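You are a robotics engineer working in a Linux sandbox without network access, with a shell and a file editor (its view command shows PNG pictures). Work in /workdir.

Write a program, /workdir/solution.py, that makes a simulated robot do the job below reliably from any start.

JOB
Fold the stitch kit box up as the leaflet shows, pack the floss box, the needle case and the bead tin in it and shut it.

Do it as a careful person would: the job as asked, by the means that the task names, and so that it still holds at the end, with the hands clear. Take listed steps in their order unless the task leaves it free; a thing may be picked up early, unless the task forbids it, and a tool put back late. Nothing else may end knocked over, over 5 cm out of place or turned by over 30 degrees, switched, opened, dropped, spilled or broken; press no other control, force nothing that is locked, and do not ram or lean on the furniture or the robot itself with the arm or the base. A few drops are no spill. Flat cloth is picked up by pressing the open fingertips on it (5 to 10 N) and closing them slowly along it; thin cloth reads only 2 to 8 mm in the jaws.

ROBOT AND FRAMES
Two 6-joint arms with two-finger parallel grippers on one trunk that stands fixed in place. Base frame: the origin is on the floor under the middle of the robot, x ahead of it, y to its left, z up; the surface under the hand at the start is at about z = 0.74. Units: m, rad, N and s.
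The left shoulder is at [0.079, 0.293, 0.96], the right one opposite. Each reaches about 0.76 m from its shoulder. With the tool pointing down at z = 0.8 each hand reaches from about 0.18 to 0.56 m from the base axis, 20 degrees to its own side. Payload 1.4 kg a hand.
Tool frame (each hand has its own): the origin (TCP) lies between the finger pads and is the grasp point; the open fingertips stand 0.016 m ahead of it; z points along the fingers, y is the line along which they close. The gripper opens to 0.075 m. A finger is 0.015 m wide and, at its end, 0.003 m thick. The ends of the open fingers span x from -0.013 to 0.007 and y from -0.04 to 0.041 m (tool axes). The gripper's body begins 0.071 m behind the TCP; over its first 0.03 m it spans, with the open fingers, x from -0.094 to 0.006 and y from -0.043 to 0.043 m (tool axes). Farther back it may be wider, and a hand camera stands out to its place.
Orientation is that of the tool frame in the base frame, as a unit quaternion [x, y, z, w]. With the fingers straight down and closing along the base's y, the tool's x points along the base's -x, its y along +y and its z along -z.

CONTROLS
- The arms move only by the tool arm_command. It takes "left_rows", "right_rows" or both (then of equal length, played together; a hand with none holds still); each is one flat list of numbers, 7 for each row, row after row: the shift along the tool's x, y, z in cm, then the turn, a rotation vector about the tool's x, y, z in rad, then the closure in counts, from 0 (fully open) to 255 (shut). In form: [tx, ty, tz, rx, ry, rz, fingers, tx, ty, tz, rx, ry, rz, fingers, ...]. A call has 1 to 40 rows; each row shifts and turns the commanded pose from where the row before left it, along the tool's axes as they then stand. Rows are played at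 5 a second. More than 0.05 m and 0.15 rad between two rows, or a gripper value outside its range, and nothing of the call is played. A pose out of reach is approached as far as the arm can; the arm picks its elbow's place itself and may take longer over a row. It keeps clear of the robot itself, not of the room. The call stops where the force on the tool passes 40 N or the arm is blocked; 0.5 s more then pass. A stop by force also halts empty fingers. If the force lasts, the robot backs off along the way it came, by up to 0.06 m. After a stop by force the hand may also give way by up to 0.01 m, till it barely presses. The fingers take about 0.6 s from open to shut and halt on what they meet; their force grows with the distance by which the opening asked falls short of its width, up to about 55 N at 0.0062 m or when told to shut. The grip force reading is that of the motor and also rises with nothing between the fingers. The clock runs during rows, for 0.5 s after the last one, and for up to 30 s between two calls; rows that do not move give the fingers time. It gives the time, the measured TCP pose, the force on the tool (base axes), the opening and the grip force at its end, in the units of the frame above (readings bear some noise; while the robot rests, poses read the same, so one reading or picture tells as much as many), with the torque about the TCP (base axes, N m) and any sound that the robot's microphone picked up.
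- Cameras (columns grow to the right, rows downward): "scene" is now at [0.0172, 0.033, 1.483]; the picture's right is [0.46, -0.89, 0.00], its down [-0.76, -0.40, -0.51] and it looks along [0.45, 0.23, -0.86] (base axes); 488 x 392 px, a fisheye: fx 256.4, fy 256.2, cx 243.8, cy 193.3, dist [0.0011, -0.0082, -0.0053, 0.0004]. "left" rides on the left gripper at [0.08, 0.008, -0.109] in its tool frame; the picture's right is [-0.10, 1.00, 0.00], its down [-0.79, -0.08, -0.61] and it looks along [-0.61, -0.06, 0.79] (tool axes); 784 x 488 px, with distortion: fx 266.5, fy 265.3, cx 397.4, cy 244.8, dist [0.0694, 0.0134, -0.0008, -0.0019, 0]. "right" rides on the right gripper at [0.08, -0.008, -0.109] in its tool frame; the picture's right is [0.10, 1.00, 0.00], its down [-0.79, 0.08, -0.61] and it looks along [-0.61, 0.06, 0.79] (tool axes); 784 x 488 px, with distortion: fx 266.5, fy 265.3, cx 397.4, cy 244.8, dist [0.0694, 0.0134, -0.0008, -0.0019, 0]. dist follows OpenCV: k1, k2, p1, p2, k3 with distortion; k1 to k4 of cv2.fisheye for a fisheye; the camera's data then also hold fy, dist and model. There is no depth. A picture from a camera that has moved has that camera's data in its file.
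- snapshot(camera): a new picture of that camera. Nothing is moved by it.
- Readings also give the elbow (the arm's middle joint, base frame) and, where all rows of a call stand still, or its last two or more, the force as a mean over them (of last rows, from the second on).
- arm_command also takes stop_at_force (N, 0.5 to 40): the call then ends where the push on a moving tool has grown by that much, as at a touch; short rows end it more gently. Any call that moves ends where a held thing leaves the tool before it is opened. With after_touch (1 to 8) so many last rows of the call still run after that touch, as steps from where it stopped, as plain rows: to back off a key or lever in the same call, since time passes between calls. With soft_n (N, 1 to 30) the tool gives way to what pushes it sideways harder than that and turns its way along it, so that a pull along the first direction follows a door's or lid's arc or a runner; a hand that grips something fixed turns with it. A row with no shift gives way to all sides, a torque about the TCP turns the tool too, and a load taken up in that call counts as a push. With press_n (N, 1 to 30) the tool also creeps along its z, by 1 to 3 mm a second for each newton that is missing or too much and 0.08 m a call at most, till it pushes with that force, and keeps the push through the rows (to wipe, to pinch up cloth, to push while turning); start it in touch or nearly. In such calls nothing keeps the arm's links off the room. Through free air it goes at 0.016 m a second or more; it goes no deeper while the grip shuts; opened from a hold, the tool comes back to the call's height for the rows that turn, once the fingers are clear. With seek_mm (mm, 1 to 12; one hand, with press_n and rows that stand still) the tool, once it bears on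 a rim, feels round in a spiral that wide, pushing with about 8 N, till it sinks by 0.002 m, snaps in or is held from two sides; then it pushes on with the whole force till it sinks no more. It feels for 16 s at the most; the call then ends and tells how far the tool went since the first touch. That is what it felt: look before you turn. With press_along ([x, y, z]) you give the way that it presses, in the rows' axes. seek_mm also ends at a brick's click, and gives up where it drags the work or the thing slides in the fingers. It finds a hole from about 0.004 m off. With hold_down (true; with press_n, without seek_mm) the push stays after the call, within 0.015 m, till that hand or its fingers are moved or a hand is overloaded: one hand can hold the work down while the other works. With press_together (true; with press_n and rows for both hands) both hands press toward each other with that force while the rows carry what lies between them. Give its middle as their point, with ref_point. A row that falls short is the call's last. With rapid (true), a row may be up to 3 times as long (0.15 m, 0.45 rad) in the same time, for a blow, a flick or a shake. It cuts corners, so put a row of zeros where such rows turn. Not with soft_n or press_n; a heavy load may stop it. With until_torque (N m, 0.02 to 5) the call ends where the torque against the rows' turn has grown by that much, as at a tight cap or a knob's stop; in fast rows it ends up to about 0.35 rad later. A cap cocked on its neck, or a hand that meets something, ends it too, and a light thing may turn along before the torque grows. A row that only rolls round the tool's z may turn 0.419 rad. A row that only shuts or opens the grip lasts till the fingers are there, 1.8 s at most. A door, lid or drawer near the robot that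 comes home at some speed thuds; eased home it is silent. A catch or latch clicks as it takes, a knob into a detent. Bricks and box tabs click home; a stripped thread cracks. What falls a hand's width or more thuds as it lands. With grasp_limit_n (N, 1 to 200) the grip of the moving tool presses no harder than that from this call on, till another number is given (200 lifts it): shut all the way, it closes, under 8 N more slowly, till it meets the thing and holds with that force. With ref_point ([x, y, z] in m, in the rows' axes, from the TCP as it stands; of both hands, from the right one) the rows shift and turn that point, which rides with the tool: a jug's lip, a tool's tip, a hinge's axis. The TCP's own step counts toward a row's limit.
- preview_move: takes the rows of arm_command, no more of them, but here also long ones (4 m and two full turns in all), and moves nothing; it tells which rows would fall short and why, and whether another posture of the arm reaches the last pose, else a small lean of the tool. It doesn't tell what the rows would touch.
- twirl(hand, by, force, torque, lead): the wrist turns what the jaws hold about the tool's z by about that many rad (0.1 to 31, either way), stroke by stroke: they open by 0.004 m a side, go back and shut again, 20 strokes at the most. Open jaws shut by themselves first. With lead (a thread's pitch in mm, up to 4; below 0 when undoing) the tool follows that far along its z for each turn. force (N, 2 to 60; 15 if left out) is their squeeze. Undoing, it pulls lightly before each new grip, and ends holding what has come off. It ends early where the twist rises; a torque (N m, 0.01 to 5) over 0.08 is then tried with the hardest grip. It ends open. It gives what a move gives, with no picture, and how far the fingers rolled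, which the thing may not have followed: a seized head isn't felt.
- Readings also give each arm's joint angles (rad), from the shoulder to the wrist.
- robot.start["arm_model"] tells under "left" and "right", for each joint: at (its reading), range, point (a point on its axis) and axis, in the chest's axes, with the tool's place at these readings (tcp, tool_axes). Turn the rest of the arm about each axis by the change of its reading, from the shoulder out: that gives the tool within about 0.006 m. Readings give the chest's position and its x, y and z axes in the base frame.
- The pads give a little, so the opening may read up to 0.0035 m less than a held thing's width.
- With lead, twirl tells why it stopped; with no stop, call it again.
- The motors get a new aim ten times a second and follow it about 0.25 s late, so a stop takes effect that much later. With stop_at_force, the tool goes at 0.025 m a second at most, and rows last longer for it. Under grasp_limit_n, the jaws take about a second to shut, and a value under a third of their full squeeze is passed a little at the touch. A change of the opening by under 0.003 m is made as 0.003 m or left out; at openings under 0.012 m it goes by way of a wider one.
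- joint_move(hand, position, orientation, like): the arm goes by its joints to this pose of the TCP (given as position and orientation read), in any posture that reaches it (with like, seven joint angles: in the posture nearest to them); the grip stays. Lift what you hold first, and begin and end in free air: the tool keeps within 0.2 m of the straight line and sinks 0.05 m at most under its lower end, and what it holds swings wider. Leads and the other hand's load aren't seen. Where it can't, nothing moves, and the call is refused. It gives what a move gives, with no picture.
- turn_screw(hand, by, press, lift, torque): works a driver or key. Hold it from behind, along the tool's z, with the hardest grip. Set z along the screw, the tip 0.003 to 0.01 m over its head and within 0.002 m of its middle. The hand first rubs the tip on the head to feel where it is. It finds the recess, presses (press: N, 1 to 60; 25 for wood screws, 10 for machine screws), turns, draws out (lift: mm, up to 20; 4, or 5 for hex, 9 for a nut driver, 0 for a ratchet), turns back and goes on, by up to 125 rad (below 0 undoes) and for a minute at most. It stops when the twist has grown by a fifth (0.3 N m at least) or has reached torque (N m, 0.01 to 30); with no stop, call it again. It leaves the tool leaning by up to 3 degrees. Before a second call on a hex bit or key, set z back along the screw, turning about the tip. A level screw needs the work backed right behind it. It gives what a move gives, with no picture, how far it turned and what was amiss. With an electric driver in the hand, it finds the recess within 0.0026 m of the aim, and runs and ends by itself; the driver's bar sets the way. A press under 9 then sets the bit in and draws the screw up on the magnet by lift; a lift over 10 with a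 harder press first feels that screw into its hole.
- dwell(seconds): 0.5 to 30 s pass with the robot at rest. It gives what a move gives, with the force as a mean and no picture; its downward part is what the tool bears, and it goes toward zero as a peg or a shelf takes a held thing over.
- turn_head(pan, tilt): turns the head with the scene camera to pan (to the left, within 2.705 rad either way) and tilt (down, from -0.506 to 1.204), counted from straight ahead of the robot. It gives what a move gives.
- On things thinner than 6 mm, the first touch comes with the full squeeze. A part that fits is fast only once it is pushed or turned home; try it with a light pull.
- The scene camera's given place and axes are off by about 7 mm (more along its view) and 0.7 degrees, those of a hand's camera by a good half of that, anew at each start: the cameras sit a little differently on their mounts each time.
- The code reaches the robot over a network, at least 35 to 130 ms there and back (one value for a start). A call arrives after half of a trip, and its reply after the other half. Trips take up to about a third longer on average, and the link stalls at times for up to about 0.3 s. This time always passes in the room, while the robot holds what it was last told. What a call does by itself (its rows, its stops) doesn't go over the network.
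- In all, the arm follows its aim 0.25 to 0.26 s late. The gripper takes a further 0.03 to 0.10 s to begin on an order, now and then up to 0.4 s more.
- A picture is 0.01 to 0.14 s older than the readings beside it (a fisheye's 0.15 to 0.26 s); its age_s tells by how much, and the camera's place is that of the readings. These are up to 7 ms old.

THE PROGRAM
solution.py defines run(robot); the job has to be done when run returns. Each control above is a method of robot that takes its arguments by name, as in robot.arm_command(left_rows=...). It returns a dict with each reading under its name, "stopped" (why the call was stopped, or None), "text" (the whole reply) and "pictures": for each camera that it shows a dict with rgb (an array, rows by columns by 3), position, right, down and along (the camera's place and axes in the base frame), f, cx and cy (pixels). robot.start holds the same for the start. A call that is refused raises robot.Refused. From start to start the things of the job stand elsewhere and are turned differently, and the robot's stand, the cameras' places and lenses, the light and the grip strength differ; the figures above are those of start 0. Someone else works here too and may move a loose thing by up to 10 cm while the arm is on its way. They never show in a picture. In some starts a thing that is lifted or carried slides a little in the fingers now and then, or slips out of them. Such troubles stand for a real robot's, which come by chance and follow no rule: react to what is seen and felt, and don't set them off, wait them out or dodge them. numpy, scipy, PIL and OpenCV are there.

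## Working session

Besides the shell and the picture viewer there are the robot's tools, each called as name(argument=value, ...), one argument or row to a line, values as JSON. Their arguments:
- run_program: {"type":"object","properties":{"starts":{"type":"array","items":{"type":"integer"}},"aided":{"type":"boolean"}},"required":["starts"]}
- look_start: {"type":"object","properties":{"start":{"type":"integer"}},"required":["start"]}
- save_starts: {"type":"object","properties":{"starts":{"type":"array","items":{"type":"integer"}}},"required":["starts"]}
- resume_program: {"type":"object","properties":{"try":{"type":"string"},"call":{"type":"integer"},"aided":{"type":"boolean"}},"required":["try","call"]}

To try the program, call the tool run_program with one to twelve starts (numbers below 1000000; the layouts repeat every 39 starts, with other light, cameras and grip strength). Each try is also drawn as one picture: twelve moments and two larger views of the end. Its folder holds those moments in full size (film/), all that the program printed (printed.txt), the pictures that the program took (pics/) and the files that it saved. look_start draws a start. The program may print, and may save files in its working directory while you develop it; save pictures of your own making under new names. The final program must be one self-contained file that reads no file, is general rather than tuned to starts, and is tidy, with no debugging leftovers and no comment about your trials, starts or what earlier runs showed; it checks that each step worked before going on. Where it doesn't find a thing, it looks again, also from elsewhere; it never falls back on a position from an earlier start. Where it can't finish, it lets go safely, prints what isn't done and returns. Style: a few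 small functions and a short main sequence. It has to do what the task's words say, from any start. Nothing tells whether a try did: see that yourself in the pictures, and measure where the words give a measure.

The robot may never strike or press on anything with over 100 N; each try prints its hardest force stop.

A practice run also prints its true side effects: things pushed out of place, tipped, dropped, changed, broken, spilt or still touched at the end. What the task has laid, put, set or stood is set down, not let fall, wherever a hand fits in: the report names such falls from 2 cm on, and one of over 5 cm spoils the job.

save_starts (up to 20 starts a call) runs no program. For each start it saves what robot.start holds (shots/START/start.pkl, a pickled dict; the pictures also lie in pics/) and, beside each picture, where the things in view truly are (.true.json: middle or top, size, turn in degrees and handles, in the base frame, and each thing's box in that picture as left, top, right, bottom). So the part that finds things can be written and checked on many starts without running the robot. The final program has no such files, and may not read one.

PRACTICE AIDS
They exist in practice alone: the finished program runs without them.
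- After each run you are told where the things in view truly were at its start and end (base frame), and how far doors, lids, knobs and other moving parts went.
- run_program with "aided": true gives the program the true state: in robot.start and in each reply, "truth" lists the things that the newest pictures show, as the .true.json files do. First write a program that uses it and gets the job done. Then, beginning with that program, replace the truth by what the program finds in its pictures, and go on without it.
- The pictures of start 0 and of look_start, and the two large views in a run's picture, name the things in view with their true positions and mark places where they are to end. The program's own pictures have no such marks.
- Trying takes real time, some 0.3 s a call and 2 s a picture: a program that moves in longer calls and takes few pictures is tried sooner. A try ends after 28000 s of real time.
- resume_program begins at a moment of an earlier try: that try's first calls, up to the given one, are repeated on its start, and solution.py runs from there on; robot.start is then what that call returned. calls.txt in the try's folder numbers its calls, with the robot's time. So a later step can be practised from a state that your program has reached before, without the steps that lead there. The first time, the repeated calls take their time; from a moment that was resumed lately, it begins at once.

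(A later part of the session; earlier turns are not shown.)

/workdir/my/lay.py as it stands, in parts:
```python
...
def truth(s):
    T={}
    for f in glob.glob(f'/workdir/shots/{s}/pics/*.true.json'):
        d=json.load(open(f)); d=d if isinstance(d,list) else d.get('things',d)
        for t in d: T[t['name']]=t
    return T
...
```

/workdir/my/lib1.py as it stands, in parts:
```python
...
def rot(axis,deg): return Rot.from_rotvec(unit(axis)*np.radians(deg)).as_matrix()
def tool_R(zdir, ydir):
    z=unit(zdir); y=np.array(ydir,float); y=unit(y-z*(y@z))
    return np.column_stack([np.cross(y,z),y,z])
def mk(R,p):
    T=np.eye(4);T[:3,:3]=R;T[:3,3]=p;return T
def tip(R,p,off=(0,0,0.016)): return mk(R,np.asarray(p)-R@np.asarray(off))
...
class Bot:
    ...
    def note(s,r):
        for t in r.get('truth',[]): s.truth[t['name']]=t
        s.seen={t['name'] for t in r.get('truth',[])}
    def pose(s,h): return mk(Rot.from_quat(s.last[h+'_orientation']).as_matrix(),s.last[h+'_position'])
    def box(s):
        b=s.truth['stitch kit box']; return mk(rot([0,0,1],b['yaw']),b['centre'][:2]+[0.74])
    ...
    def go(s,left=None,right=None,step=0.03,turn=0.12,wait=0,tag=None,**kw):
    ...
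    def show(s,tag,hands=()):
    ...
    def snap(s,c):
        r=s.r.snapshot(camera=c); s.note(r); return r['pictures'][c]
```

run_program(
  starts=[2],
  aided=true,
)

```text
start 2: the program ran to its end; ended at 75 s after 74 calls; force stops 0; side effects: hw box lid is still touched; picture: runs/014_start2/film.png
truly, at the start (base frame, m): stitch kit box middle [0.344, 0.082, 0.741], turned 1.0 degrees; floss box middle [0.55, -0.066, 0.75], turned 106.0 degrees; stitch kit box inside top [0.344, 0.084, 0.743], turned 1.0 degrees; needle case middle [0.501, -0.22, 0.748], turned -105.0 degrees; bead tin middle [0.312, -0.303, 0.749], turned 79.0 degrees; stitch kit box inner wall middle [0.346, -0.068, 0.741], turned to 0.0 degrees (shut 90.0, open 0.0); stitch kit box wall top middle [0.346, -0.041, 0.741], turned to -0.0 degrees (shut 90.0, open 0.0); stitch kit box left side middle [0.233, 0.081, 0.741], turned to -0.0 degrees (shut 90.0, open 0.0); stitch kit box front wall middle [0.345, -0.014, 0.741], turned to -0.0 degrees (shut 90.0, open 0.0); stitch kit box left back ear middle [0.232, 0.176, 0.741], turned to 0.0 degrees (shut 90.0, open 0.0); stitch kit box left front ear middle [0.235, -0.017, 0.741], turned to -0.0 degrees (shut 90.0, open 0.0); stitch kit box back wall middle [0.343, 0.178, 0.741], turned to -0.0 degrees (shut 90.0, open 0.0); stitch kit box right front ear middle [0.456, -0.014, 0.741], turned to -0.0 degrees (shut 90.0, open 0.0); stitch kit box left lid wing middle [0.241, 0.27, 0.741], turned to 0.0 degrees (shut 90.0, open 0.0); stitch kit box right side middle [0.455, 0.084, 0.741], turned to 0.0 degrees (shut 90.0, open 0.0); stitch kit box lid middle [0.341, 0.268, 0.741], turned to -0.0 degrees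 (shut 90.0, open 0.0)
truly, at the end (base frame, m): stitch kit box middle [0.349, 0.076, 0.742], turned 1.0 degrees; floss box middle [0.55, -0.066, 0.75], turned 106.0 degrees; stitch kit box inside top [0.349, 0.078, 0.743], turned 1.0 degrees; needle case middle [0.501, -0.22, 0.748], turned -105.0 degrees; bead tin middle [0.312, -0.303, 0.749], turned 79.0 degrees; stitch kit box lid middle [0.346, 0.262, 0.741], turned to 0.1 degrees (shut 90.0, open 0.0); stitch kit box back wall middle [0.348, 0.172, 0.742], turned to -0.1 degrees (shut 90.0, open 0.0); stitch kit box inner wall middle [0.351, -0.074, 0.742], turned to 0.5 degrees (shut 90.0, open 0.0); stitch kit box wall top middle [0.351, -0.047, 0.742], turned to 0.7 degrees (shut 90.0, open 0.0); stitch kit box left lid wing middle [0.246, 0.264, 0.742], turned to 0.1 degrees (shut 90.0, open 0.0); stitch kit box right lid wing middle [0.446, 0.266, 0.742], turned to 0.2 degrees (shut 90.0, open 0.0); stitch kit box front wall middle [0.35, -0.02, 0.742], turned to 0.2 degrees (shut 90.0, open 0.0); stitch kit box left back ear middle [0.237, 0.17, 0.742], turned to 1.3 degrees (shut 90.0, open 0.0); stitch kit box lid flap middle [0.345, 0.348, 0.741], turned to 0.0 degrees (shut 90.0, open 0.0); stitch kit box right back ear middle [0.458, 0.173, 0.742], turned to 1.3 degrees (shut 90.0, open 0.0); stitch kit box right front ear middle [0.461, -0.02, 0.742], turned to 0.0 degrees (shut 90.0, open 0.0)
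truly, parts that move: stitch kit box inner wall turns from 90 (shut) to 0 (open) degrees: 0 at the start, 0 to 0.5 on the way, 0.5 at the end; stitch kit box wall top turns from 90 (shut) to 0 (open) degrees: -0 at the start, -0 to 0.7 on the way, 0.7 at the end; stitch kit box left side turns from 90 (shut) to 0 (open) degrees: -0 at the start, -0 to -0 on the way, 0 at the end; stitch kit box front wall turns from 90 (shut) to 0 (open) degrees: -0 at the start, -0 to 2.2 on the way, 0.2 at the end; stitch kit box left back ear turns from 90 (shut) to 0 (open) degrees: 0 at the start, 0 to 1.5 on the way, 1.3 at the end; stitch kit box left front ear turns from 90 (shut) to 0 (open) degrees: -0 at the start, -0 to -0 on the way, 0 at the end; stitch kit box back wall turns from 90 (shut) to 0 (open) degrees: -0 at the start, -0.1 to 1.4 on the way, -0.1 at the end; stitch kit box right front ear turns from 90 (shut) to 0 (open) degrees: -0 at the start, -0 to 0.1 on the way, 0 at the end
.4
11 tip -161.4 5.3 tilt 23.0 F [1.8, -2.4, -1.6] w 0.0503 box [0.349, 0.077, 0.742] iw 4 0.4
14 tip -153.6 8.8 tilt 24.0 F [1.4, 0.8, -1.3] w 0.05 box [0.349, 0.076, 0.742] iw 1 0.4
18 tip -153.0 13.2 tilt 24.2 F [1.2, 0.5, -0.2] w 0.05 box [0.349, 0.076, 0.742] iw 1 0.4
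24 tip -153.0 19.6 tilt 24.4 F [0.0, -0.2, 0.2] w 0.05 box [0.349, 0.076, 0.742] iw 1 0.4
32 tip -153.4 27.2 tilt 24.4 F [0.4, -0.3, -1.2] w 0.05 box [0.349, 0.076, 0.742] iw 1 0.4
back       t=48 r:tip[ 355.2 -100.9   44.7] e[-3.1  0.5  1.9] F[ 1.7  0.9 -1. ] w50 | box [349.  76.   2.] 1 t0 LBE1 RBE1
case 25 -140
-4 tip -159.6 0.8 tilt 22.0 F [-1.0, -6.6, 6.5] w 0.0503 box [0.349, 0.076, 0.742] iw 1 0.4
2 tip -159.6 1.3 tilt 21.9 F [0.1, -6.1, 3.6] w 0.0503 box [0.349, 0.076, 0.742] iw 1 0.4
5 tip -159.6 1.5 tilt 21.9 F [0.8, -5.5, 2.5] w 0.0503 box [0.349, 0.076, 0.742] iw 1 0.4
8 tip -159.7 2.1 tilt 21.6 F [2.7, -4.9, -0.3] w 0.0503 box [0.349, 0.076, 0.742] iw 1 0.4
11 tip -159.8 2.6 tilt 21.6 F [0.1, -4.6, -1.7] w 0.0503 box [0.349, 0.076, 0.742] iw 2 0.4
14 tip -159.7 4.6 tilt 21.4 F [0.4, -3.9, -2.2] w 0.0503 box [0.349, 0.076, 0.742] iw 3 0.4
18 tip -159.9 8.9 tilt 21.4 F [-0.6, -5.7, -1.3] w 0.0503 box [0.349, 0.076, 0.743] iw 8 0.7
24 tip -159.6 14.0 tilt 21.4 F [0.5, -4.5, -1.9] w 0.0503 box [0.349, 0.076, 0.745] iw 12 1.2
32 tip -158.7 22.8 tilt 21.4 F [0.9, -5.3, -3.7] w 0.0503 box [0.349, 0.076, 0.747] iw 21 2.2
back       t=62 r:tip[351.8 -98.9  44. ] e[ 0.3 -2.5  2.6] F[ 4.8  2.2 -2.5] w50 | box [349.  76.   2.] 1 t0 LBE1 RBE1 WT1
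case 40 -145
-4 tip -161.5 1.0 tilt 38.5 F [-3.1, -8.2, 4.8] w 0.0503 box [0.349, 0.076, 0.742] iw 2 0.3
2 tip -162.1 1.2 tilt 38.1 F [1.1, -7.3, 3.9] w 0.0503 box [0.349, 0.076, 0.742] iw 2 0.2
5 tip -162.2 1.3 tilt 37.9 F [-2.0, -6.9, 4.1] w 0.0503 box [0.349, 0.076, 0.742] iw 2 0.2
8 tip -162.3 1.9 tilt 37.5 F [1.0, -5.8, 0.3] w 0.0503 box [0.349, 0.076, 0.742] iw 2 0.2
11 tip -162.5 2.5 tilt 37.3 F [-3.5, -4.6, 1.0] w 0.0503 box [0.349, 0.076, 0.742] iw 2 0.2
14 tip -162.4 2.9 tilt 36.7 F [-0.6, -4.7, -1.6] w 0.0503 box [0.349, 0.076, 0.742] iw 2 0.2
18 tip -151.9 12.5 tilt 38.5 F [-0.2, 0.4, -1.7] w 0.05 box [0.349, 0.076, 0.742] iw 2 0.2
24 tip -148.2 18.8 tilt 39.2 F [2.4, -0.5, -1.7] w 0.05 box [0.349, 0.076, 0.742] iw 2 0.2
32 tip -147.3 26.6 tilt 39.3 F [0.6, 0.5, -1.3] w 0.05 box [0.349, 0.076, 0.742] iw 2 0.2
back       t=75 r:tip[ 352.1 -102.8   50.4] e[ 0.  -2.1  1.6] F[ 1.6  0.1 -1.5] w50 | box [349.  76.   2.] 1 t0 LBE1 RBE1 WT1
```

```bash
cd /workdir; head -40 runs/014_start2/printed.txt | cut -c1-160
```

```text
above      t=5 l:tip[341.3 227.2  50.1] e[ 0.3 -0.1 -0.1] F[-0.8 -1.6  0.4] w75 | box [344.  82.   1.] 1 t0
hold       t=7 l:tip[345.5 222.1   3.7] e[ -3.8   4.1 -21.5] F[-5.2  3.8 19.5] w75 | box [348.  77.   1.] 1 t0
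case 10 -150
-4 tip -162.6 0.3 tilt 7.8 F [-1.1, -4.3, 3.2] w 0.05 box [0.348, 0.077, 0.742] iw 1 0.0
2 tip -159.5 1.2 tilt 8.1 F [-1.2, -3.0, 0.3] w 0.05 box [0.348, 0.077, 0.742] iw 1 0.2
5 tip -159.6 1.6 tilt 8.1 F [0.0, -1.7, -0.7] w 0.05 box [0.348, 0.077, 0.742] iw 1 0.2
8 tip -159.5 2.5 tilt 8.0 F [0.6, -1.5, -1.7] w 0.05 box [0.348, 0.077, 0.742] iw 1 0.2
11 tip -155.4 7.7 tilt 9.1 F [-2.3, -2.2, -0.1] w 0.05 box [0.348, 0.077, 0.742] iw 1 0.2
14 tip -154.3 10.5 tilt 9.2 F [0.4, -1.3, -1.7] w 0.05 box [0.348, 0.077, 0.742] iw 1 0.2
18 tip -153.1 14.2 tilt 9.3 F [2.6, 1.0, -1.7] w 0.05 box [0.348, 0.077, 0.742] iw 1 0.2
24 tip -152.7 20.5 tilt 9.3 F [0.3, 0.1, -2.1] w 0.05 box [0.348, 0.077, 0.742] iw 1 0.2
32 tip -153.1 29.3 tilt 9.2 F [1.9, 1.3, -0.9] w 0.05 box [0.348, 0.077, 0.742] iw 1 0.2
back       t=21 r:tip[348.8 -98.   37.3] e[ 2.1 -0.4  3. ] F[ 3.1  1.9 -1.7] w50 | box [348.  77.   2.] 1 t0
case 10 -140
-4 tip -158.8 -0.1 tilt 6.8 F [-1.7, -5.0, 3.7] w 0.0503 box [0.349, 0.077, 0.742] iw 1 0.2
2 tip -158.7 0.8 tilt 6.8 F [-0.6, -5.0, 0.0] w 0.0503 box [0.349, 0.077, 0.742] iw 1 0.2
5 tip -158.6 1.7 tilt 6.7 F [1.1, -3.0, -0.8] w 0.0503 box [0.349, 0.077, 0.742] iw 2 0.3
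8 tip -158.6 2.1 tilt 6.7 F [0.8, -3.7, -0.9] w 0.0503 box [0.349, 0.077, 0.742] iw 2 0.3
11 tip -158.8 4.3 tilt 6.7 F [1.5, -3.1, -2.5] w 0.0503 box [0.349, 0.077, 0.743] iw 4 0.5
14 tip -158.6 7.7 tilt 6.7 F [0.9, -2.5, -1.5] w 0.0503 box [0.349, 0.077, 0.744] iw 7 0.7
18 tip -158.6 12.0 tilt 6.7 F [1.5, -3.6, -1.6] w 0.0503 box [0.349, 0.077, 0.745] iw 11 0.9
24 tip -158.3 17.3 tilt 6.7 F [0.3, -3.1, -1.4] w 0.0503 box [0.349, 0.077, 0.747] iw 16 1.4
32 tip -146.3 28.6 tilt 9.2 F [0.4, -0.9, -1.0] w 0.05 box [0.349, 0.077, 0.742] iw 1 0.5
back       t=34 r:tip[351.6 -99.9  37.3] e[-0.6  1.5  3. ] F[ 4.   2.3 -0.6] w50 | box [349.  77.   2.] 1 t0 LBE1 RBE1
case 25 -150
-4 tip -162.7 1.0 tilt 23.4 F [-2.5, -6.2, 5.8] w 0.05 box [0.349, 0.077, 0.742] iw 1 0.5
2 tip -161.6 1.8 tilt 23.2 F [0.3, -3.2, 1.9] w 0.0503 box [0.349, 0.077, 0.742] iw 1 0.4
5 tip -161.4 2.3 tilt 23.2 F [5.4, -1.0, -2.2] w 0.0503 box [0.349, 0.077, 0.742] iw 1 0.4
8 tip -161.4 2.0 tilt 23.1 F [2.3, -2.5, -0.7] w 0.0503 box [0.349, 0.077, 0.742] iw 1 0.4
11 tip -161.4 5.3 tilt 23.0 F [1.8, -2.4, -1.6] w 0.0503 box [0.349, 0.077, 0.742] iw 4 0.4
14 tip -153.6 8.8 tilt 24.0 F [1.4, 0.8, -1.3] w 0.05 box [0.349, 0.076, 0.742] iw 1 0.4
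18 tip -153.0 13.2 tilt 24.2 F [1.2, 0.5, -0.2] w 0.05 box [0.349, 0.076, 0.742] iw 1 0.4
24 tip -153.0 19.6 tilt 24.4 F [0.0, -0.2, 0.2] w 0.05 box [0.349, 0.076, 0.742] iw 1 0.4
32 tip -153.4 27.2 tilt 24.4 F [0.4, -0.3, -1.2] w 0.05 box [0.349, 0.076, 0.742] iw 1 0.4
back       t=48 r:tip[ 355.2 -100.9   44.7] e[-3.1  0.5  1.9] F[ 1.7  0.9 -1. ] w50 | box [349.  76.   2.] 1 t0 LBE1 RBE1
case 25 -140
-4 tip -159.6 0.8 tilt 22.0 F [-1.0, -6.6, 6.5] w 0.0503 box [0.349, 0.076, 0.742] iw 1 0.4
2 tip -159.6 1.3 tilt 21.9 F [0.1, -6.1, 3.6] w 0.0503 box [0.349, 0.076, 0.742] iw 1 0.4
5 tip -159.6 1.5 tilt 21.9 F [0.8, -5.5, 2.5] w 0.0503 box [0.349, 0.076, 0.742] iw 1 0.4
8 tip -159.7 2.1 tilt 21.6 F [2.7, -4.9, -0.3] w 0.0503 box [0.349, 0.076, 0.742] iw 1 0.4
```

```bash
cd /workdir; cat my/lib1.py > solution.py; cat >> solution.py <<'E'
def run(robot):
    b=Bot(robot); W=lambda u,v,z: (b.box()@[u/1000,v/1000,z/1000,1])[:3]
    D=tool_R([0,0,-1],[0,1,0])
    robot.turn_head(pan=0.0,tilt=1.15); b.snap('scene')
    H=tool_R([0,-0.5,-1],[-1,0,0])
    b.go(left=(tip(H,W(0,50,50)),0),tag='above')
    b.go(left=tip(H,W(0,50,-18)),step=0.01,tag='hold')
    X=np.array([1,0,0]); ang=lambda n: b.truth['stitch kit box '+n]['now']
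    for be,push,step in ((20,30,0.015),(20,38,0.025),(12,38,0.025),(28,40,0.035)):
        B=b.box(); V=lambda u,v,z: (B@[u/1000,v/1000,z/1000,1])[:3]
        o=(0,-0.025,0.016); g=85
        R=B[:3,:3]@rot(X,be)@D
        b.go(right=(tip(R,V(0,-180,30),o),g))
        b.go(right=tip(R,V(0,-180,-4),o),step=0.01)
        print('case',be,push,step)
        b.go(right=tip(R,V(0,-171+push,-4),o),step=0.006,tag='in')
        arc=lambda a,push,r=99.3: tip(R,V(0,-71.6-r*np.cos(np.radians(a))+push,r*np.sin(np.radians(a))+4),o)
        b.go(right=arc(25,push-4),step=step,tag='lift'); b.snap('right')
        if ang('front wall')>8: break
        b.go(right=tip(R,V(0,-200,50),o),tag='back')
    o=(0,0,0.016); R=B[:3,:3]@rot(X,45)@D
    b.go(right=b.cmd['right'],wait=10,tag='wait');b.snap('right')
    b.go(right=(tip(R,V(0,-210,50),o),255),tag='back');b.snap('right')
    for top in (45,70,90,110,130):
        a0=ang('front wall')
        if a0<7: break
        arc=lambda a,r=38: tip(R,V(0,-71.6-r*np.cos(np.radians(a))+8,r*np.sin(np.radians(a))),o)
        b.go(right=tip(R,V(0,-190,5),o))
        b.go(right=[arc(a0-10,70)]+[arc(a,70 if a<40 else 38) for a in np.arange(a0,top+1,10)],step=0.012,wait=3,tag=f'a{top}')
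        b.go(right=tip(R,V(0,-190,20),o),tag='off')
        b.go(right=b.cmd['right'],wait=30,tag='wait')
    b.snap('right')
E
```

```text
(no output)
```

run_program(
  starts=[2],
  aided=true,
)

```text
start 2: the program ran to its end; ended at 41 s after 33 calls; force stops 0; side effects: hw box is still touched; picture: runs/015_start2/film.png
truly, at the start (base frame, m): stitch kit box middle [0.344, 0.082, 0.741], turned 1.0 degrees; floss box middle [0.55, -0.066, 0.75], turned 106.0 degrees; stitch kit box inside top [0.344, 0.084, 0.743], turned 1.0 degrees; needle case middle [0.501, -0.22, 0.748], turned -105.0 degrees; bead tin middle [0.312, -0.303, 0.749], turned 79.0 degrees; stitch kit box inner wall middle [0.346, -0.068, 0.741], turned to 0.0 degrees (shut 90.0, open 0.0); stitch kit box wall top middle [0.346, -0.041, 0.741], turned to -0.0 degrees (shut 90.0, open 0.0); stitch kit box left side middle [0.233, 0.081, 0.741], turned to -0.0 degrees (shut 90.0, open 0.0); stitch kit box front wall middle [0.345, -0.014, 0.741], turned to -0.0 degrees (shut 90.0, open 0.0); stitch kit box left back ear middle [0.232, 0.176, 0.741], turned to 0.0 degrees (shut 90.0, open 0.0); stitch kit box left front ear middle [0.235, -0.017, 0.741], turned to -0.0 degrees (shut 90.0, open 0.0); stitch kit box back wall middle [0.343, 0.178, 0.741], turned to -0.0 degrees (shut 90.0, open 0.0); stitch kit box right front ear middle [0.456, -0.014, 0.741], turned to -0.0 degrees (shut 90.0, open 0.0); stitch kit box left lid wing middle [0.241, 0.27, 0.741], turned to 0.0 degrees (shut 90.0, open 0.0); stitch kit box right side middle [0.455, 0.084, 0.741], turned to 0.0 degrees (shut 90.0, open 0.0); stitch kit box lid middle [0.341, 0.268, 0.741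], turned to -0.0 degrees (shut 90.0, open 0.0)
truly, at the end (base frame, m): stitch kit box middle [0.35, 0.07, 0.741], turned 1.0 degrees; floss box middle [0.55, -0.066, 0.75], turned 106.0 degrees; stitch kit box inside top [0.35, 0.072, 0.743], turned 1.0 degrees; needle case middle [0.501, -0.22, 0.748], turned -105.0 degrees; bead tin middle [0.312, -0.303, 0.749], turned 79.0 degrees; stitch kit box back wall middle [0.348, 0.166, 0.742], turned to 0.1 degrees (shut 90.0, open 0.0); stitch kit box inner wall middle [0.352, -0.08, 0.742], turned to 0.5 degrees (shut 90.0, open 0.0); stitch kit box right back ear middle [0.458, 0.167, 0.742], turned to 0.2 degrees (shut 90.0, open 0.0); stitch kit box left back ear middle [0.238, 0.164, 0.742], turned to 0.2 degrees (shut 90.0, open 0.0); stitch kit box wall top middle [0.352, -0.053, 0.742], turned to 0.3 degrees (shut 90.0, open 0.0); stitch kit box right side middle [0.46, 0.072, 0.742], turned to 0.2 degrees (shut 90.0, open 0.0); stitch kit box left side middle [0.239, 0.069, 0.742], turned to 0.2 degrees (shut 90.0, open 0.0); stitch kit box lid middle [0.346, 0.257, 0.742], turned to -0.1 degrees (shut 90.0, open 0.0); stitch kit box front wall middle [0.351, -0.025, 0.741], turned to -0.0 degrees (shut 90.0, open 0.0); stitch kit box right lid wing middle [0.447, 0.261, 0.742], turned to 0.0 degrees (shut 90.0, open 0.0); stitch kit box left lid wing middle [0.246, 0.258, 0.742], turned to 0.0 degrees (shut 90.0, open 0.0)
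truly, parts that move: stitch kit box inner wall turns from 90 (shut) to 0 (open) degrees: 0 at the start, 0 to 1 on the way, 0.5 at the end; stitch kit box wall top turns from 90 (shut) to 0 (open) degrees: -0 at the start, -0 to 0.8 on the way, 0.3 at the end; stitch kit box left side turns from 90 (shut) to 0 (open) degrees: -0 at the start, -0 to 0.2 on the way, 0.2 at the end; stitch kit box front wall turns from 90 (shut) to 0 (open) degrees: -0 at the start, -0 to 0.2 on the way, -0 at the end; stitch kit box left back ear turns from 90 (shut) to 0 (open) degrees: 0 at the start, 0 to 0.2 on the way, 0.2 at the end; stitch kit box left front ear turns from 90 (shut) to 0 (open) degrees: -0 at the start, -0 to -0 on the way, -0 at the end; stitch kit box back wall turns from 90 (shut) to 0 (open) degrees: -0 at the start, -0 to 0.1 on the way, 0.1 at the end; stitch kit box right front ear turns from 90 (shut) to 0 (open) degrees: -0 at the start, -0 to -0 on the way, -0 at the end
above      t=5 l:tip[342.3 131.7  50.5] e[ 0.8  0.3 -0.6] F[-2.  -1.3  1.6] w75 | box [344.  82.   1.] 1 t0
hold       t=7 l:tip[348.  121.7   6.6] e[ -4.8   9.1 -24. ] F[-3.2  2.6 13.4] w75 | box [349.  72.   1.] 1 t0
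case 20 30 0.015
in         t=12 r:tip[351.3 -64.5   8. ] e[-0.2 18.2 -3.7] F[-1.5 -7.1  5.3] w50 | box [349.  71.   1.] 1 t0
lift       t=14 r:tip[351.3 -44.1  50. ] e[-0.2  3.7  4.5] F[ 2.   0.1 -2.2] w50 | box [349.  71.   1.] 1 t0
back       t=15 r:tip[ 352.1 -103.8   56. ] e[ 0.1 -0.8  2.5] F[ 2.   1.1 -0.5] w50 | box [349.  71.   1.] 1 t0
case 20 38 0.025
in         t=20 r:tip[349.4 -64.    6.9] e[ 1.4 24.2 -2.7] F[-0.9 -7.3  4.9] w50 | box [349.  71.   1.] 1 t0
lift       t=21 r:tip[354.  -34.6  52.2] e[-3.   1.3  2.3] F[ 0.1 -0.6 -1.7] w50 | box [349.  71.   1.] 1 t0
back       t=22 r:tip[ 354.6 -102.9   57.3] e[-2.4 -2.6  1.3] F[ 2.4  2.3 -0.3] w50 | box [349.  71.   1.] 1 t0
case 12 38 0.025
in         t=27 r:tip[351.3 -62.5   3.4] e[-0.3 23.7 -2.5] F[-4.5 -8.3  2.4] w50 | box [349.  71.   1.] 1 t0
lift       t=28 r:tip[351.1 -33.1  48.7] e[-0.2  0.7  2.4] F[ 0.6 -0.8 -1.5] w50 | box [349.  71.   1.] 1 t0 WT1 IW1
back       t=29 r:tip[ 350.4 -102.1   54.4] e[ 1.6 -2.5  0.7] F[ 2.5  2.  -0.6] w50 | box [349.  71.   1.] 1 t0 WT1 IW1
case 28 40 0.035
in         t=35 r:tip[355.6 -66.   10.6] e[-4.5 26.9 -3.4] F[ -1.5 -10.3   7.6] w50 | box [350.  71.   1.] 1 t0 WT1 IW1
lift       t=36 r:tip[350.7 -42.4  50.6] e[0.  9.4 6.8] F[-1.  -0.1 -2.2] w50 | box [349.  71.   1.] 1 t0
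back       t=37 r:tip[ 351.2 -106.5   60.4] e[ 0.9 -0.4  1.4] F[ 6.7  2.6 -2.2] w50 | box [350.  71.   1.] 1 t0
wait       t=40 r:tip[ 351.  -107.3   60.5] e[1.1 0.4 1.3] F[ 1.6  0.9 -0.8] w50 | box [350.  70.   1.] 1 t0
back       t=41 r:tip[ 353.  -139.7   51.5] e[-0.2  0.6 -1.6] F[-1.3  1.7 -0.5] w0 | box [350.  70.   1.] 1 t0
```

```bash
cd /workdir; head -24 runs/015_start2/printed.txt | cut -c1-200
```

```text
above      t=5 l:tip[342.3 131.7  50.5] e[ 0.8  0.3 -0.6] F[-2.  -1.3  1.6] w75 | box [344.  82.   1.] 1 t0
hold       t=7 l:tip[348.  121.7   6.6] e[ -4.8   9.1 -24. ] F[-3.2  2.6 13.4] w75 | box [349.  72.   1.] 1 t0
case 20 30 0.015
in         t=12 r:tip[351.3 -64.5   8. ] e[-0.2 18.2 -3.7] F[-1.5 -7.1  5.3] w50 | box [349.  71.   1.] 1 t0
lift       t=14 r:tip[351.3 -44.1  50. ] e[-0.2  3.7  4.5] F[ 2.   0.1 -2.2] w50 | box [349.  71.   1.] 1 t0
back       t=15 r:tip[ 352.1 -103.8   56. ] e[ 0.1 -0.8  2.5] F[ 2.   1.1 -0.5] w50 | box [349.  71.   1.] 1 t0
case 20 38 0.025
in         t=20 r:tip[349.4 -64.    6.9] e[ 1.4 24.2 -2.7] F[-0.9 -7.3  4.9] w50 | box [349.  71.   1.] 1 t0
lift       t=21 r:tip[354.  -34.6  52.2] e[-3.   1.3  2.3] F[ 0.1 -0.6 -1.7] w50 | box [349.  71.   1.] 1 t0
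back       t=22 r:tip[ 354.6 -102.9   57.3] e[-2.4 -2.6  1.3] F[ 2.4  2.3 -0.3] w50 | box [349.  71.   1.] 1 t0
case 12 38 0.025
in         t=27 r:tip[351.3 -62.5   3.4] e[-0.3 23.7 -2.5] F[-4.5 -8.3  2.4] w50 | box [349.  71.   1.] 1 t0
lift       t=28 r:tip[351.1 -33.1  48.7] e[-0.2  0.7  2.4] F[ 0.6 -0.8 -1.5] w50 | box [349.  71.   1.] 1 t0 WT1 IW1
back       t=29 r:tip[ 350.4 -102.1   54.4] e[ 1.6 -2.5  0.7] F[ 2.5  2.  -0.6] w50 | box [349.  71.   1.] 1 t0 WT1 IW1
case 28 40 0.035
in         t=35 r:tip[355.6 -66.   10.6] e[-4.5 26.9 -3.4] F[ -1.5 -10.3   7.6] w50 | box [350.  71.   1.] 1 t0 WT1 IW1
lift       t=36 r:tip[350.7 -42.4  50.6] e[0.  9.4 6.8] F[-1.  -0.1 -2.2] w50 | box [349.  71.   1.] 1 t0
back       t=37 r:tip[ 351.2 -106.5   60.4] e[ 0.9 -0.4  1.4] F[ 6.7  2.6 -2.2] w50 | box [350.  71.   1.] 1 t0
wait       t=40 r:tip[ 351.  -107.3   60.5] e[1.1 0.4 1.3] F[ 1.6  0.9 -0.8] w50 | box [350.  70.   1.] 1 t0
back       t=41 r:tip[ 353.  -139.7   51.5] e[-0.2  0.6 -1.6] F[-1.3  1.7 -0.5] w0 | box [350.  70.   1.] 1 t0
```

```bash
cd /workdir; cat my/lib1.py > solution.py; cat >> solution.py <<'E'
import re
def run(robot):
    b=Bot(robot)
    D=tool_R([0,0,-1],[0,1,0])
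    b.go(right=tip(D,[0.25,-0.45,0.95]))
    first=True
    for cam in (1,-1):
      for side in (0,35):
        for be in (0,15,30,45):
            R=rot([1,0,0],-side)@rot([0,1,0],-be)@rot([0,0,1],-90*cam)@D
            o=(0,0.037*(1 if R[0,1]<0 else -1),0.016)
            line=f"camy {R[1,0]:.1f} side {side} tilt {be}: "
            for y in (-0.05,0.05,0.15,0.25,0.35,0.45,0.55):
                xs=np.arange(0.34,0.09,-0.01)
                tg=[(tip(R,[x,y,0.72],o),0) for x in xs]
                rows=b.rows(b.cmd['left'],tg,[1]*len(tg))
                r=robot.preview_move(left_rows=[float(x) for q in rows for x in q])
                if first: print(r['text'][:900],list(r)); first=False
                m=re.search(r'rows? (\d+)',r['text'])
                why='B' if 'body' in r['text'] else 'J' if 'joint' in r['text'] else 'O' if 'other arm' in r['text'] else '?'
                line+=f" {y:.2f}:"+(f"{xs[int(m.group(1))-1]*1000+10:.0f}{why}" if m else 'ok')
            print(line)
E
```

```text
(no output)
```

run_program(
  starts=[2],
)

```text
start 2: the program ran to its end; ended at 16 s after 113 calls; force stops 0; side effects: none; picture: runs/016_start2/film.png
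truly, at the start (base frame, m): stitch kit box middle [0.344, 0.082, 0.741], turned 1.0 degrees; floss box middle [0.55, -0.066, 0.75], turned 106.0 degrees; stitch kit box inside top [0.344, 0.084, 0.743], turned 1.0 degrees; needle case middle [0.501, -0.22, 0.748], turned -105.0 degrees; bead tin middle [0.312, -0.303, 0.749], turned 79.0 degrees; stitch kit box inner wall middle [0.346, -0.068, 0.741], turned to 0.0 degrees (shut 90.0, open 0.0); stitch kit box wall top middle [0.346, -0.041, 0.741], turned to -0.0 degrees (shut 90.0, open 0.0); stitch kit box left side middle [0.233, 0.081, 0.741], turned to -0.0 degrees (shut 90.0, open 0.0); stitch kit box front wall middle [0.345, -0.014, 0.741], turned to -0.0 degrees (shut 90.0, open 0.0); stitch kit box left back ear middle [0.232, 0.176, 0.741], turned to 0.0 degrees (shut 90.0, open 0.0); stitch kit box left front ear middle [0.235, -0.017, 0.741], turned to -0.0 degrees (shut 90.0, open 0.0); stitch kit box back wall middle [0.343, 0.178, 0.741], turned to -0.0 degrees (shut 90.0, open 0.0); stitch kit box right front ear middle [0.456, -0.014, 0.741], turned to -0.0 degrees (shut 90.0, open 0.0); stitch kit box left lid wing middle [0.241, 0.27, 0.741], turned to 0.0 degrees (shut 90.0, open 0.0); stitch kit box right side middle [0.455, 0.084, 0.741], turned to 0.0 degrees (shut 90.0, open 0.0); stitch kit box lid middle [0.341, 0.268, 0.741], turned to -0.0 degrees (shut 90.0, open 0.0)
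truly, at the end (base frame, m): stitch kit box middle [0.344, 0.082, 0.741], turned 1.0 degrees; floss box middle [0.55, -0.066, 0.75], turned 106.0 degrees; stitch kit box inside top [0.344, 0.084, 0.743], turned 1.0 degrees; needle case middle [0.501, -0.22, 0.748], turned -105.0 degrees; bead tin middle [0.312, -0.303, 0.749], turned 79.0 degrees; stitch kit box left side middle [0.233, 0.081, 0.741], turned to -0.0 degrees (shut 90.0, open 0.0); stitch kit box left back ear middle [0.232, 0.176, 0.741], turned to 0.0 degrees (shut 90.0, open 0.0); stitch kit box left front ear middle [0.235, -0.017, 0.741], turned to -0.0 degrees (shut 90.0, open 0.0); stitch kit box back wall middle [0.343, 0.178, 0.741], turned to -0.0 degrees (shut 90.0, open 0.0); stitch kit box front wall middle [0.345, -0.014, 0.741], turned to -0.0 degrees (shut 90.0, open 0.0); stitch kit box wall top middle [0.346, -0.041, 0.741], turned to -0.0 degrees (shut 90.0, open 0.0); stitch kit box inner wall middle [0.346, -0.068, 0.741], turned to 0.0 degrees (shut 90.0, open 0.0); stitch kit box left lid wing middle [0.241, 0.27, 0.741], turned to 0.0 degrees (shut 90.0, open 0.0); stitch kit box right side middle [0.455, 0.084, 0.741], turned to 0.0 degrees (shut 90.0, open 0.0); stitch kit box lid middle [0.341, 0.268, 0.741], turned to -0.0 degrees (shut 90.0, open 0.0); stitch kit box right back ear middle [0.453, 0.179, 0.741], turned to 0.0 degrees (shut 90.0, open 0.0)
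truly, parts that move: stitch kit box inner wall turns from 90 (shut) to 0 (open) degrees: 0 at the start, 0 to 0 on the way, 0 at the end; stitch kit box wall top turns from 90 (shut) to 0 (open) degrees: -0 at the start, -0 to -0 on the way, -0 at the end; stitch kit box left side turns from 90 (shut) to 0 (open) degrees: -0 at the start, -0 to -0 on the way, -0 at the end; stitch kit box front wall turns from 90 (shut) to 0 (open) degrees: -0 at the start, -0 to -0 on the way, -0 at the end; stitch kit box left back ear turns from 90 (shut) to 0 (open) degrees: 0 at the start, 0 to 0 on the way, 0 at the end; stitch kit box left front ear turns from 90 (shut) to 0 (open) degrees: -0 at the start, -0 to -0 on the way, -0 at the end; stitch kit box back wall turns from 90 (shut) to 0 (open) degrees: -0 at the start, -0 to -0 on the way, -0 at the end; stitch kit box right front ear turns from 90 (shut) to 0 (open) degrees: -0 at the start, -0 to -0 on the way, -0 at the end
left hand would fall short: row 17, 18, 19, 20, 21, 22, 23, 24, 25 (row 17: the arm would meet the robot's body; short by 0.01 m and 0.0 rad; no clear posture reaches the last pose from here) ['stopped', 'text', 'left hand would fall short', 'pictures']
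camy 1.0 side 0 tilt 0:  -0.05:190B 0.05:190B 0.15:190B 0.25:190B 0.35:190B 0.45:220J 0.55:350J
camy 1.0 side 0 tilt 15:  -0.05:210B 0.05:210B 0.15:210B 0.25:210B 0.35:210B 0.45:260J 0.55:350J
camy 1.0 side 0 tilt 30:  -0.05:230B 0.05:230B 0.15:230B 0.25:230B 0.35:260J 0.45:290J 0.55:350J
camy 1.0 side 0 tilt 45:  -0.05:290B 0.05:290B 0.15:290B 0.25:290B 0.35:320J 0.45:300J 0.55:350J
camy 0.8 side 35 tilt 0:  -0.05:190B 0.05:190B 0.15:190B 0.25:190B 0.35:290J 0.45:350J 0.55:350J
camy 0.8 side 35 tilt 15:  -0.05:210B 0.05:210B 0.15:210B 0.25:210B 0.35:270J 0.45:350J 0.55:350J
camy 0.8 side 35 tilt 30:  -0.05:240B 0.05:240B 0.15:250J 0.25:260J 0.35:260J 0.45:350J 0.55:350J
camy 0.8 side 35 tilt 45:  -0.05:300B 0.05:300B 0.15:300J 0.25:320J 0.35:300B 0.45:330J 0.55:350J
camy -1.0 side 0 tilt 0:  -0.05:350J 0.05:350J 0.15:220J 0.25:190B 0.35:190B 0.45:150B 0.55:ok
camy -1.0 side 0 tilt 15:  -0.05:350J 0.05:350J 0.15:260J 0.25:210B 0.35:210B 0.45:190B 0.55:ok
camy -1.0 side 0 tilt 30:  -0.05:350J 0.05:350J 0.15:290J 0.25:260J 0.35:240B 0.45:230B 0.55:ok
camy -1.0 side 0 tilt 45:  -0.05:350J 0.05:350J 0.15:310J 0.25:320J 0.35:290B 0.45:260B 0.55:ok
camy -0.8 side 35 tilt 0:  -0.05:350J 0.05:270J 0.15:190B 0.25:190B 0.35:190B 0.45:ok 0.55:350J
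camy -0.8 side 35 tilt 15:  -0.05:350J 0.05:350J 0.15:210B 0.25:210B 0.35:200B 0.45:ok 0.55:ok
camy -0.8 side 35 tilt 30:  -0.05:350J 0.05:350J 0.15:290B 0.25:260B 0.35:210B 0.45:ok 0.55:ok
camy -0.8 side 35 tilt 45:  -0.05:350J 0.05:350J 0.15:350B 0.25:350B 0.35:250B 0.45:ok 0.55:ok
```

```bash
cd /workdir; cat my/lib1.py > solution.py; cat >> solution.py <<'E'
def run(robot):
    b=Bot(robot); W=lambda u,v,z: (b.box()@[u/1000,v/1000,z/1000,1])[:3]
    D=tool_R([0,0,-1],[0,1,0])
    robot.turn_head(pan=0.2,tilt=1.15); b.snap('scene')
    b.go(left=(tip(D,W(20,50,60)),0),right=(tip(rot([1,0,0],40)@D,[0.36,-0.1,0.86]),0),tag='above')
    p=W(0,50,-16)
    b.go(left=tip(D,p+[0,0,0.03]));b.go(left=tip(D,p),step=0.01,tag='press')
    for i in range(5):
        d=0.418-b.box()[0,3]
        if d>-0.004: break
        p=p+[d,0,0]; b.go(left=tip(rot([0,0,1],-4)@D,p),step=0.01,tag='drag')
    q=b.pose('left')[:3,3]; b.go(left=mk(D,q+[0,0,-0.005]),step=0.01);b.go(left=mk(D,q+[0,0,0.06]),tag='up')
    B=b.box(); V=lambda u,v,z: (B@[u/1000,v/1000,z/1000,1])[:3]
    R=B[:3,:3]@rot([0,1,0],-25)@rot([0,0,1],-90)@D
    o=(0,-0.025,0.016)
    b.go(left=(tip(R,V(-155,0,30),o),85))
    H=tool_R([0,0.9,-1],[0,1,0])
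    b.go(right=(tip(H,W(-10,-10,40)),255));b.go(right=tip(H,W(-10,-10,-25)),step=0.01,tag='hold')
    B=b.box()
    b.go(left=tip(R,V(-155,0,-22),o),step=0.01,tag='down')
    b.go(left=tip(R,V(-112,0,-22),o),step=0.01,tag='in');b.snap('left')
    F=lambda: print('      ',b.last.get('left_mean force'),b.last['left_wrist_torque'])
    P=[(-112,0),(-108,15),(-100,27),(-85,33),(-72,33),(-60,28),(-50,20)]
    for i,(u,z) in enumerate(P):
        b.go(left=tip(R,V(u,0,z),o),step=0.008,wait=3,tag=f'p{u},{z}');F()
        if i in(2,4):b.snap('left')
        if i>=1:
            b.go(left=tip(R,V(-150,0,10),o),step=0.02,tag='off')
            b.go(left=b.cmd['left'],wait=20,tag='wait')
            b.go(left=[tip(R,V(-115,0,10),o)]+[tip(R,V(a,0,c),o) for a,c in P[1:i+1]],step=0.02)
    b.go(left=tip(R,V(-150,0,10),o),step=0.02,tag='off')
    for i in range(3):
        r=robot.dwell(seconds=30);b.last=r;b.note(r);b.show('dwell')
    b.snap('left')
E
```

```text
(no output)
```

run_program(
  starts=[27],
  aided=true,
)

```text
start 27: the program ran to its end; ended at 182 s after 49 calls; force stops 0; side effects: hw box is still touched; picture: runs/017_start27/film.png
truly, at the start (base frame, m): stitch kit box middle [0.454, 0.148, 0.741], turned 4.0 degrees; floss box middle [0.59, -0.075, 0.75], turned 110.0 degrees; stitch kit box inside top [0.454, 0.15, 0.743], turned 4.0 degrees; needle case middle [0.372, -0.095, 0.748], turned -96.0 degrees; bead tin middle [0.465, -0.136, 0.749], turned 172.0 degrees; stitch kit box left back ear middle [0.336, 0.235, 0.741], turned to 0.0 degrees (shut 90.0, open 0.0); stitch kit box left side middle [0.343, 0.14, 0.741], turned to -0.0 degrees (shut 90.0, open 0.0); stitch kit box back wall middle [0.446, 0.244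, 0.741], turned to -0.0 degrees (shut 90.0, open 0.0); stitch kit box left lid wing middle [0.339, 0.329, 0.741], turned to 0.0 degrees (shut 90.0, open 0.0); stitch kit box left front ear middle [0.351, 0.043, 0.741], turned to -0.0 degrees (shut 90.0, open 0.0); stitch kit box lid middle [0.439, 0.334, 0.741], turned to -0.0 degrees (shut 90.0, open 0.0); stitch kit box front wall middle [0.461, 0.053, 0.741], turned to -0.0 degrees (shut 90.0, open 0.0); stitch kit box wall top middle [0.463, 0.026, 0.741], turned to -0.0 degrees (shut 90.0, open 0.0); stitch kit box right back ear middle [0.556, 0.252, 0.741], turned to 0.0 degrees (shut 90.0, open 0.0); stitch kit box right side middle [0.564, 0.157, 0.741], turned to 0.0 degrees (shut 90.0, open 0.0); stitch kit box inner wall middle [0.465, -0.001, 0.741], turned to 0.0 degrees (shut 90.0, open 0.0)
truly, at the end (base frame, m): stitch kit box middle [0.429, 0.155, 0.741], turned 2.0 degrees; floss box middle [0.59, -0.075, 0.75], turned 110.0 degrees; stitch kit box inside top [0.429, 0.156, 0.743], turned 2.0 degrees; needle case middle [0.372, -0.095, 0.748], turned -96.0 degrees; bead tin middle [0.465, -0.136, 0.749], turned 172.0 degrees; stitch kit box left side middle [0.318, 0.15, 0.742], turned to 0.1 degrees (shut 90.0, open 0.0); stitch kit box front wall middle [0.433, 0.059, 0.742], turned to 0.0 degrees (shut 90.0, open 0.0); stitch kit box left back ear middle [0.315, 0.245, 0.742], turned to 0.1 degrees (shut 90.0, open 0.0); stitch kit box left front ear middle [0.322, 0.053, 0.742], turned to -0.0 degrees (shut 90.0, open 0.0); stitch kit box wall top middle [0.434, 0.032, 0.742], turned to -0.0 degrees (shut 90.0, open 0.0); stitch kit box back wall middle [0.425, 0.25, 0.741], turned to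 0.0 degrees (shut 90.0, open 0.0); stitch kit box right side middle [0.539, 0.159, 0.742], turned to 0.2 degrees (shut 90.0, open 0.0); stitch kit box inner wall middle [0.435, 0.005, 0.742], turned to -0.0 degrees (shut 90.0, open 0.0); stitch kit box right front ear middle [0.543, 0.062, 0.742], turned to -0.0 degrees (shut 90.0, open 0.0); stitch kit box right back ear middle [0.535, 0.254, 0.742], turned to 0.2 degrees (shut 90.0, open 0.0); stitch kit box left lid wing middle [0.321, 0.34, 0.742], turned to 0.0 degrees (shut 90.0, open 0.0)
truly, parts that move: stitch kit box left back ear turns from 90 (shut) to 0 (open) degrees: 0 at the start, 0 to 0.1 on the way, 0.1 at the end; stitch kit box left side turns from 90 (shut) to 0 (open) degrees: -0 at the start, -0 to 8.2 on the way, 0.1 at the end; stitch kit box back wall turns from 90 (shut) to 0 (open) degrees: -0 at the start, -0 to 0.1 on the way, 0 at the end; stitch kit box left lid wing turns from 90 (shut) to 0 (open) degrees: 0 at the start, 0 to 0 on the way, 0 at the end; stitch kit box left front ear turns from 90 (shut) to 0 (open) degrees: -0 at the start, -0 to -0 on the way, -0 at the end; stitch kit box lid turns from 90 (shut) to 0 (open) degrees: -0 at the start, -0 to -0 on the way, -0 at the end; stitch kit box front wall turns from 90 (shut) to 0 (open) degrees: -0 at the start, -0 to 0.1 on the way, 0 at the end; stitch kit box wall top turns from 90 (shut) to 0 (open) degrees: -0 at the start, -0 to -0 on the way, -0 at the end
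0.29]
p-108,15   t=30 l:tip[321.2 153.3  16.1] e[14.8 -7.   9.2] F[-2.6 -0.3 -3.9] w50 | box [430. 155.   2.] 2 t0 LS8
       [-2.33, 0.38, -3.95] [-0.07, -0.04, -0.05]
off        t=32 l:tip[293.9 144.4  20.5] e[ 0.9 -1.3 -0. ] F[ 1.4 -1.2  0.5] w50 | box [430. 155.   1.] 2 t0
wait       t=36 l:tip[293.7 144.4  20.5] e[ 1.1 -1.3 -0. ] F[ 1.9 -0.4 -1.1] w50 | box [430. 155.   1.] 2 t0
p-100,27   t=39 l:tip[342.7 148.9  36.4] e[ 2.1 -2.2  1.2] F[-0.5 -1.1 -1.3] w50 | box [430. 155.   1.] 2 t0
       [-0.43, -0.56, -2.04] [0.01, 0.01, 0.02]
off        t=41 l:tip[294.3 144.8  20.3] e[ 0.5 -1.7  0.3] F[ 3.5 -2.  -2.8] w50 | box [430. 155.   1.] 2 t0
wait       t=46 l:tip[293.9 144.9  20.2] e[ 0.9 -1.8  0.4] F[ 2.3 -0.4 -1.1] w50 | box [430. 155.   1.] 2 t0
p-85,33    t=49 l:tip[359.4 147.1  45.1] e[ 0.6  0.5 -1.5] F[-1.6  1.4  0.9] w50 | box [430. 155.   1.] 2 t0
       [-2.4, 1.13, 0.71] [0.0, -0.04, 0.04]
off        t=50 l:tip[295.1 144.2  20.9] e[-0.2 -1.1 -0.3] F[ 2.7 -1.8 -1.4] w50 | box [430. 155.   1.] 2 t0
wait       t=55 l:tip[294.  144.2  20.4] e[ 0.8 -1.1  0.2] F[ 0.8 -0.3  0.1] w50 | box [429. 155.   1.] 2 t0
p-72,33    t=58 l:tip[364.9 151.1  40.6] e[ 7.5 -2.4  2.8] F[-3.4  1.4 -1. ] w50 | box [429. 155.   1.] 2 t0
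       [-4.05, 1.81, 0.43] [0.03, -0.01, -0.09]
off        t=60 l:tip[295.5 143.5  19.8] e[-0.7 -0.4  0.7] F[ 2.  -1.8  1.4] w50 | box [429. 155.   1.] 2 t0
wait       t=65 l:tip[295.3 143.6  20. ] e[-0.5 -0.5  0.6] F[ 1.4  0.  -1.2] w50 | box [429. 155.   1.] 2 t0
p-60,28    t=69 l:tip[371.8 156.2  33.6] e[12.4 -6.6  4.8] F[-4.   1.5  0.4] w50 | box [429. 155.   1.] 2 t0
       [-5.04, 2.41, 0.88] [0.03, -0.03, -0.21]
off        t=70 l:tip[294.2 144.   20.6] e[ 0.6 -0.9 -0. ] F[ 2.4 -1.9 -1.9] w50 | box [429. 155.   1.] 2 t0
wait       t=75 l:tip[294.1 144.   20.4] e[ 0.7 -0.9  0.2] F[ 1.6 -1.6 -0.6] w50 | box [429. 155.   1.] 2 t0
p-50,20    t=79 l:tip[377.1 159.   25.9] e[16.8 -8.6  4.3] F[-4.4  2.2  1.9] w50 | box [429. 155.   1.] 2 t0
       [-6.47, 3.11, 2.11] [-0.03, 0.01, -0.29]
off        t=81 l:tip[295.2 144.9  19.7] e[-0.4 -1.8  0.9] F[ 2.4 -2.6 -2.9] w50 | box [429. 155.   1.] 2 t0
wait       t=85 l:tip[294.3 145.1  18.9] e[ 0.5 -2.   1.6] F[ 1. -1. -1.] w50 | box [429. 155.   1.] 2 t0
off        t=90 l:tip[295.8 144.6  19.5] e[-1.  -1.5  1.1] F[ 2.1 -0.9 -1.5] w50 | box [430. 154.   1.] 2 t0
dwell      t=120 | box [429. 154.   1.] 2 t0
dwell      t=151 | box [429. 155.   1.] 2 t0
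dwell      t=182 | box [429. 155.   1.] 2 t0
```

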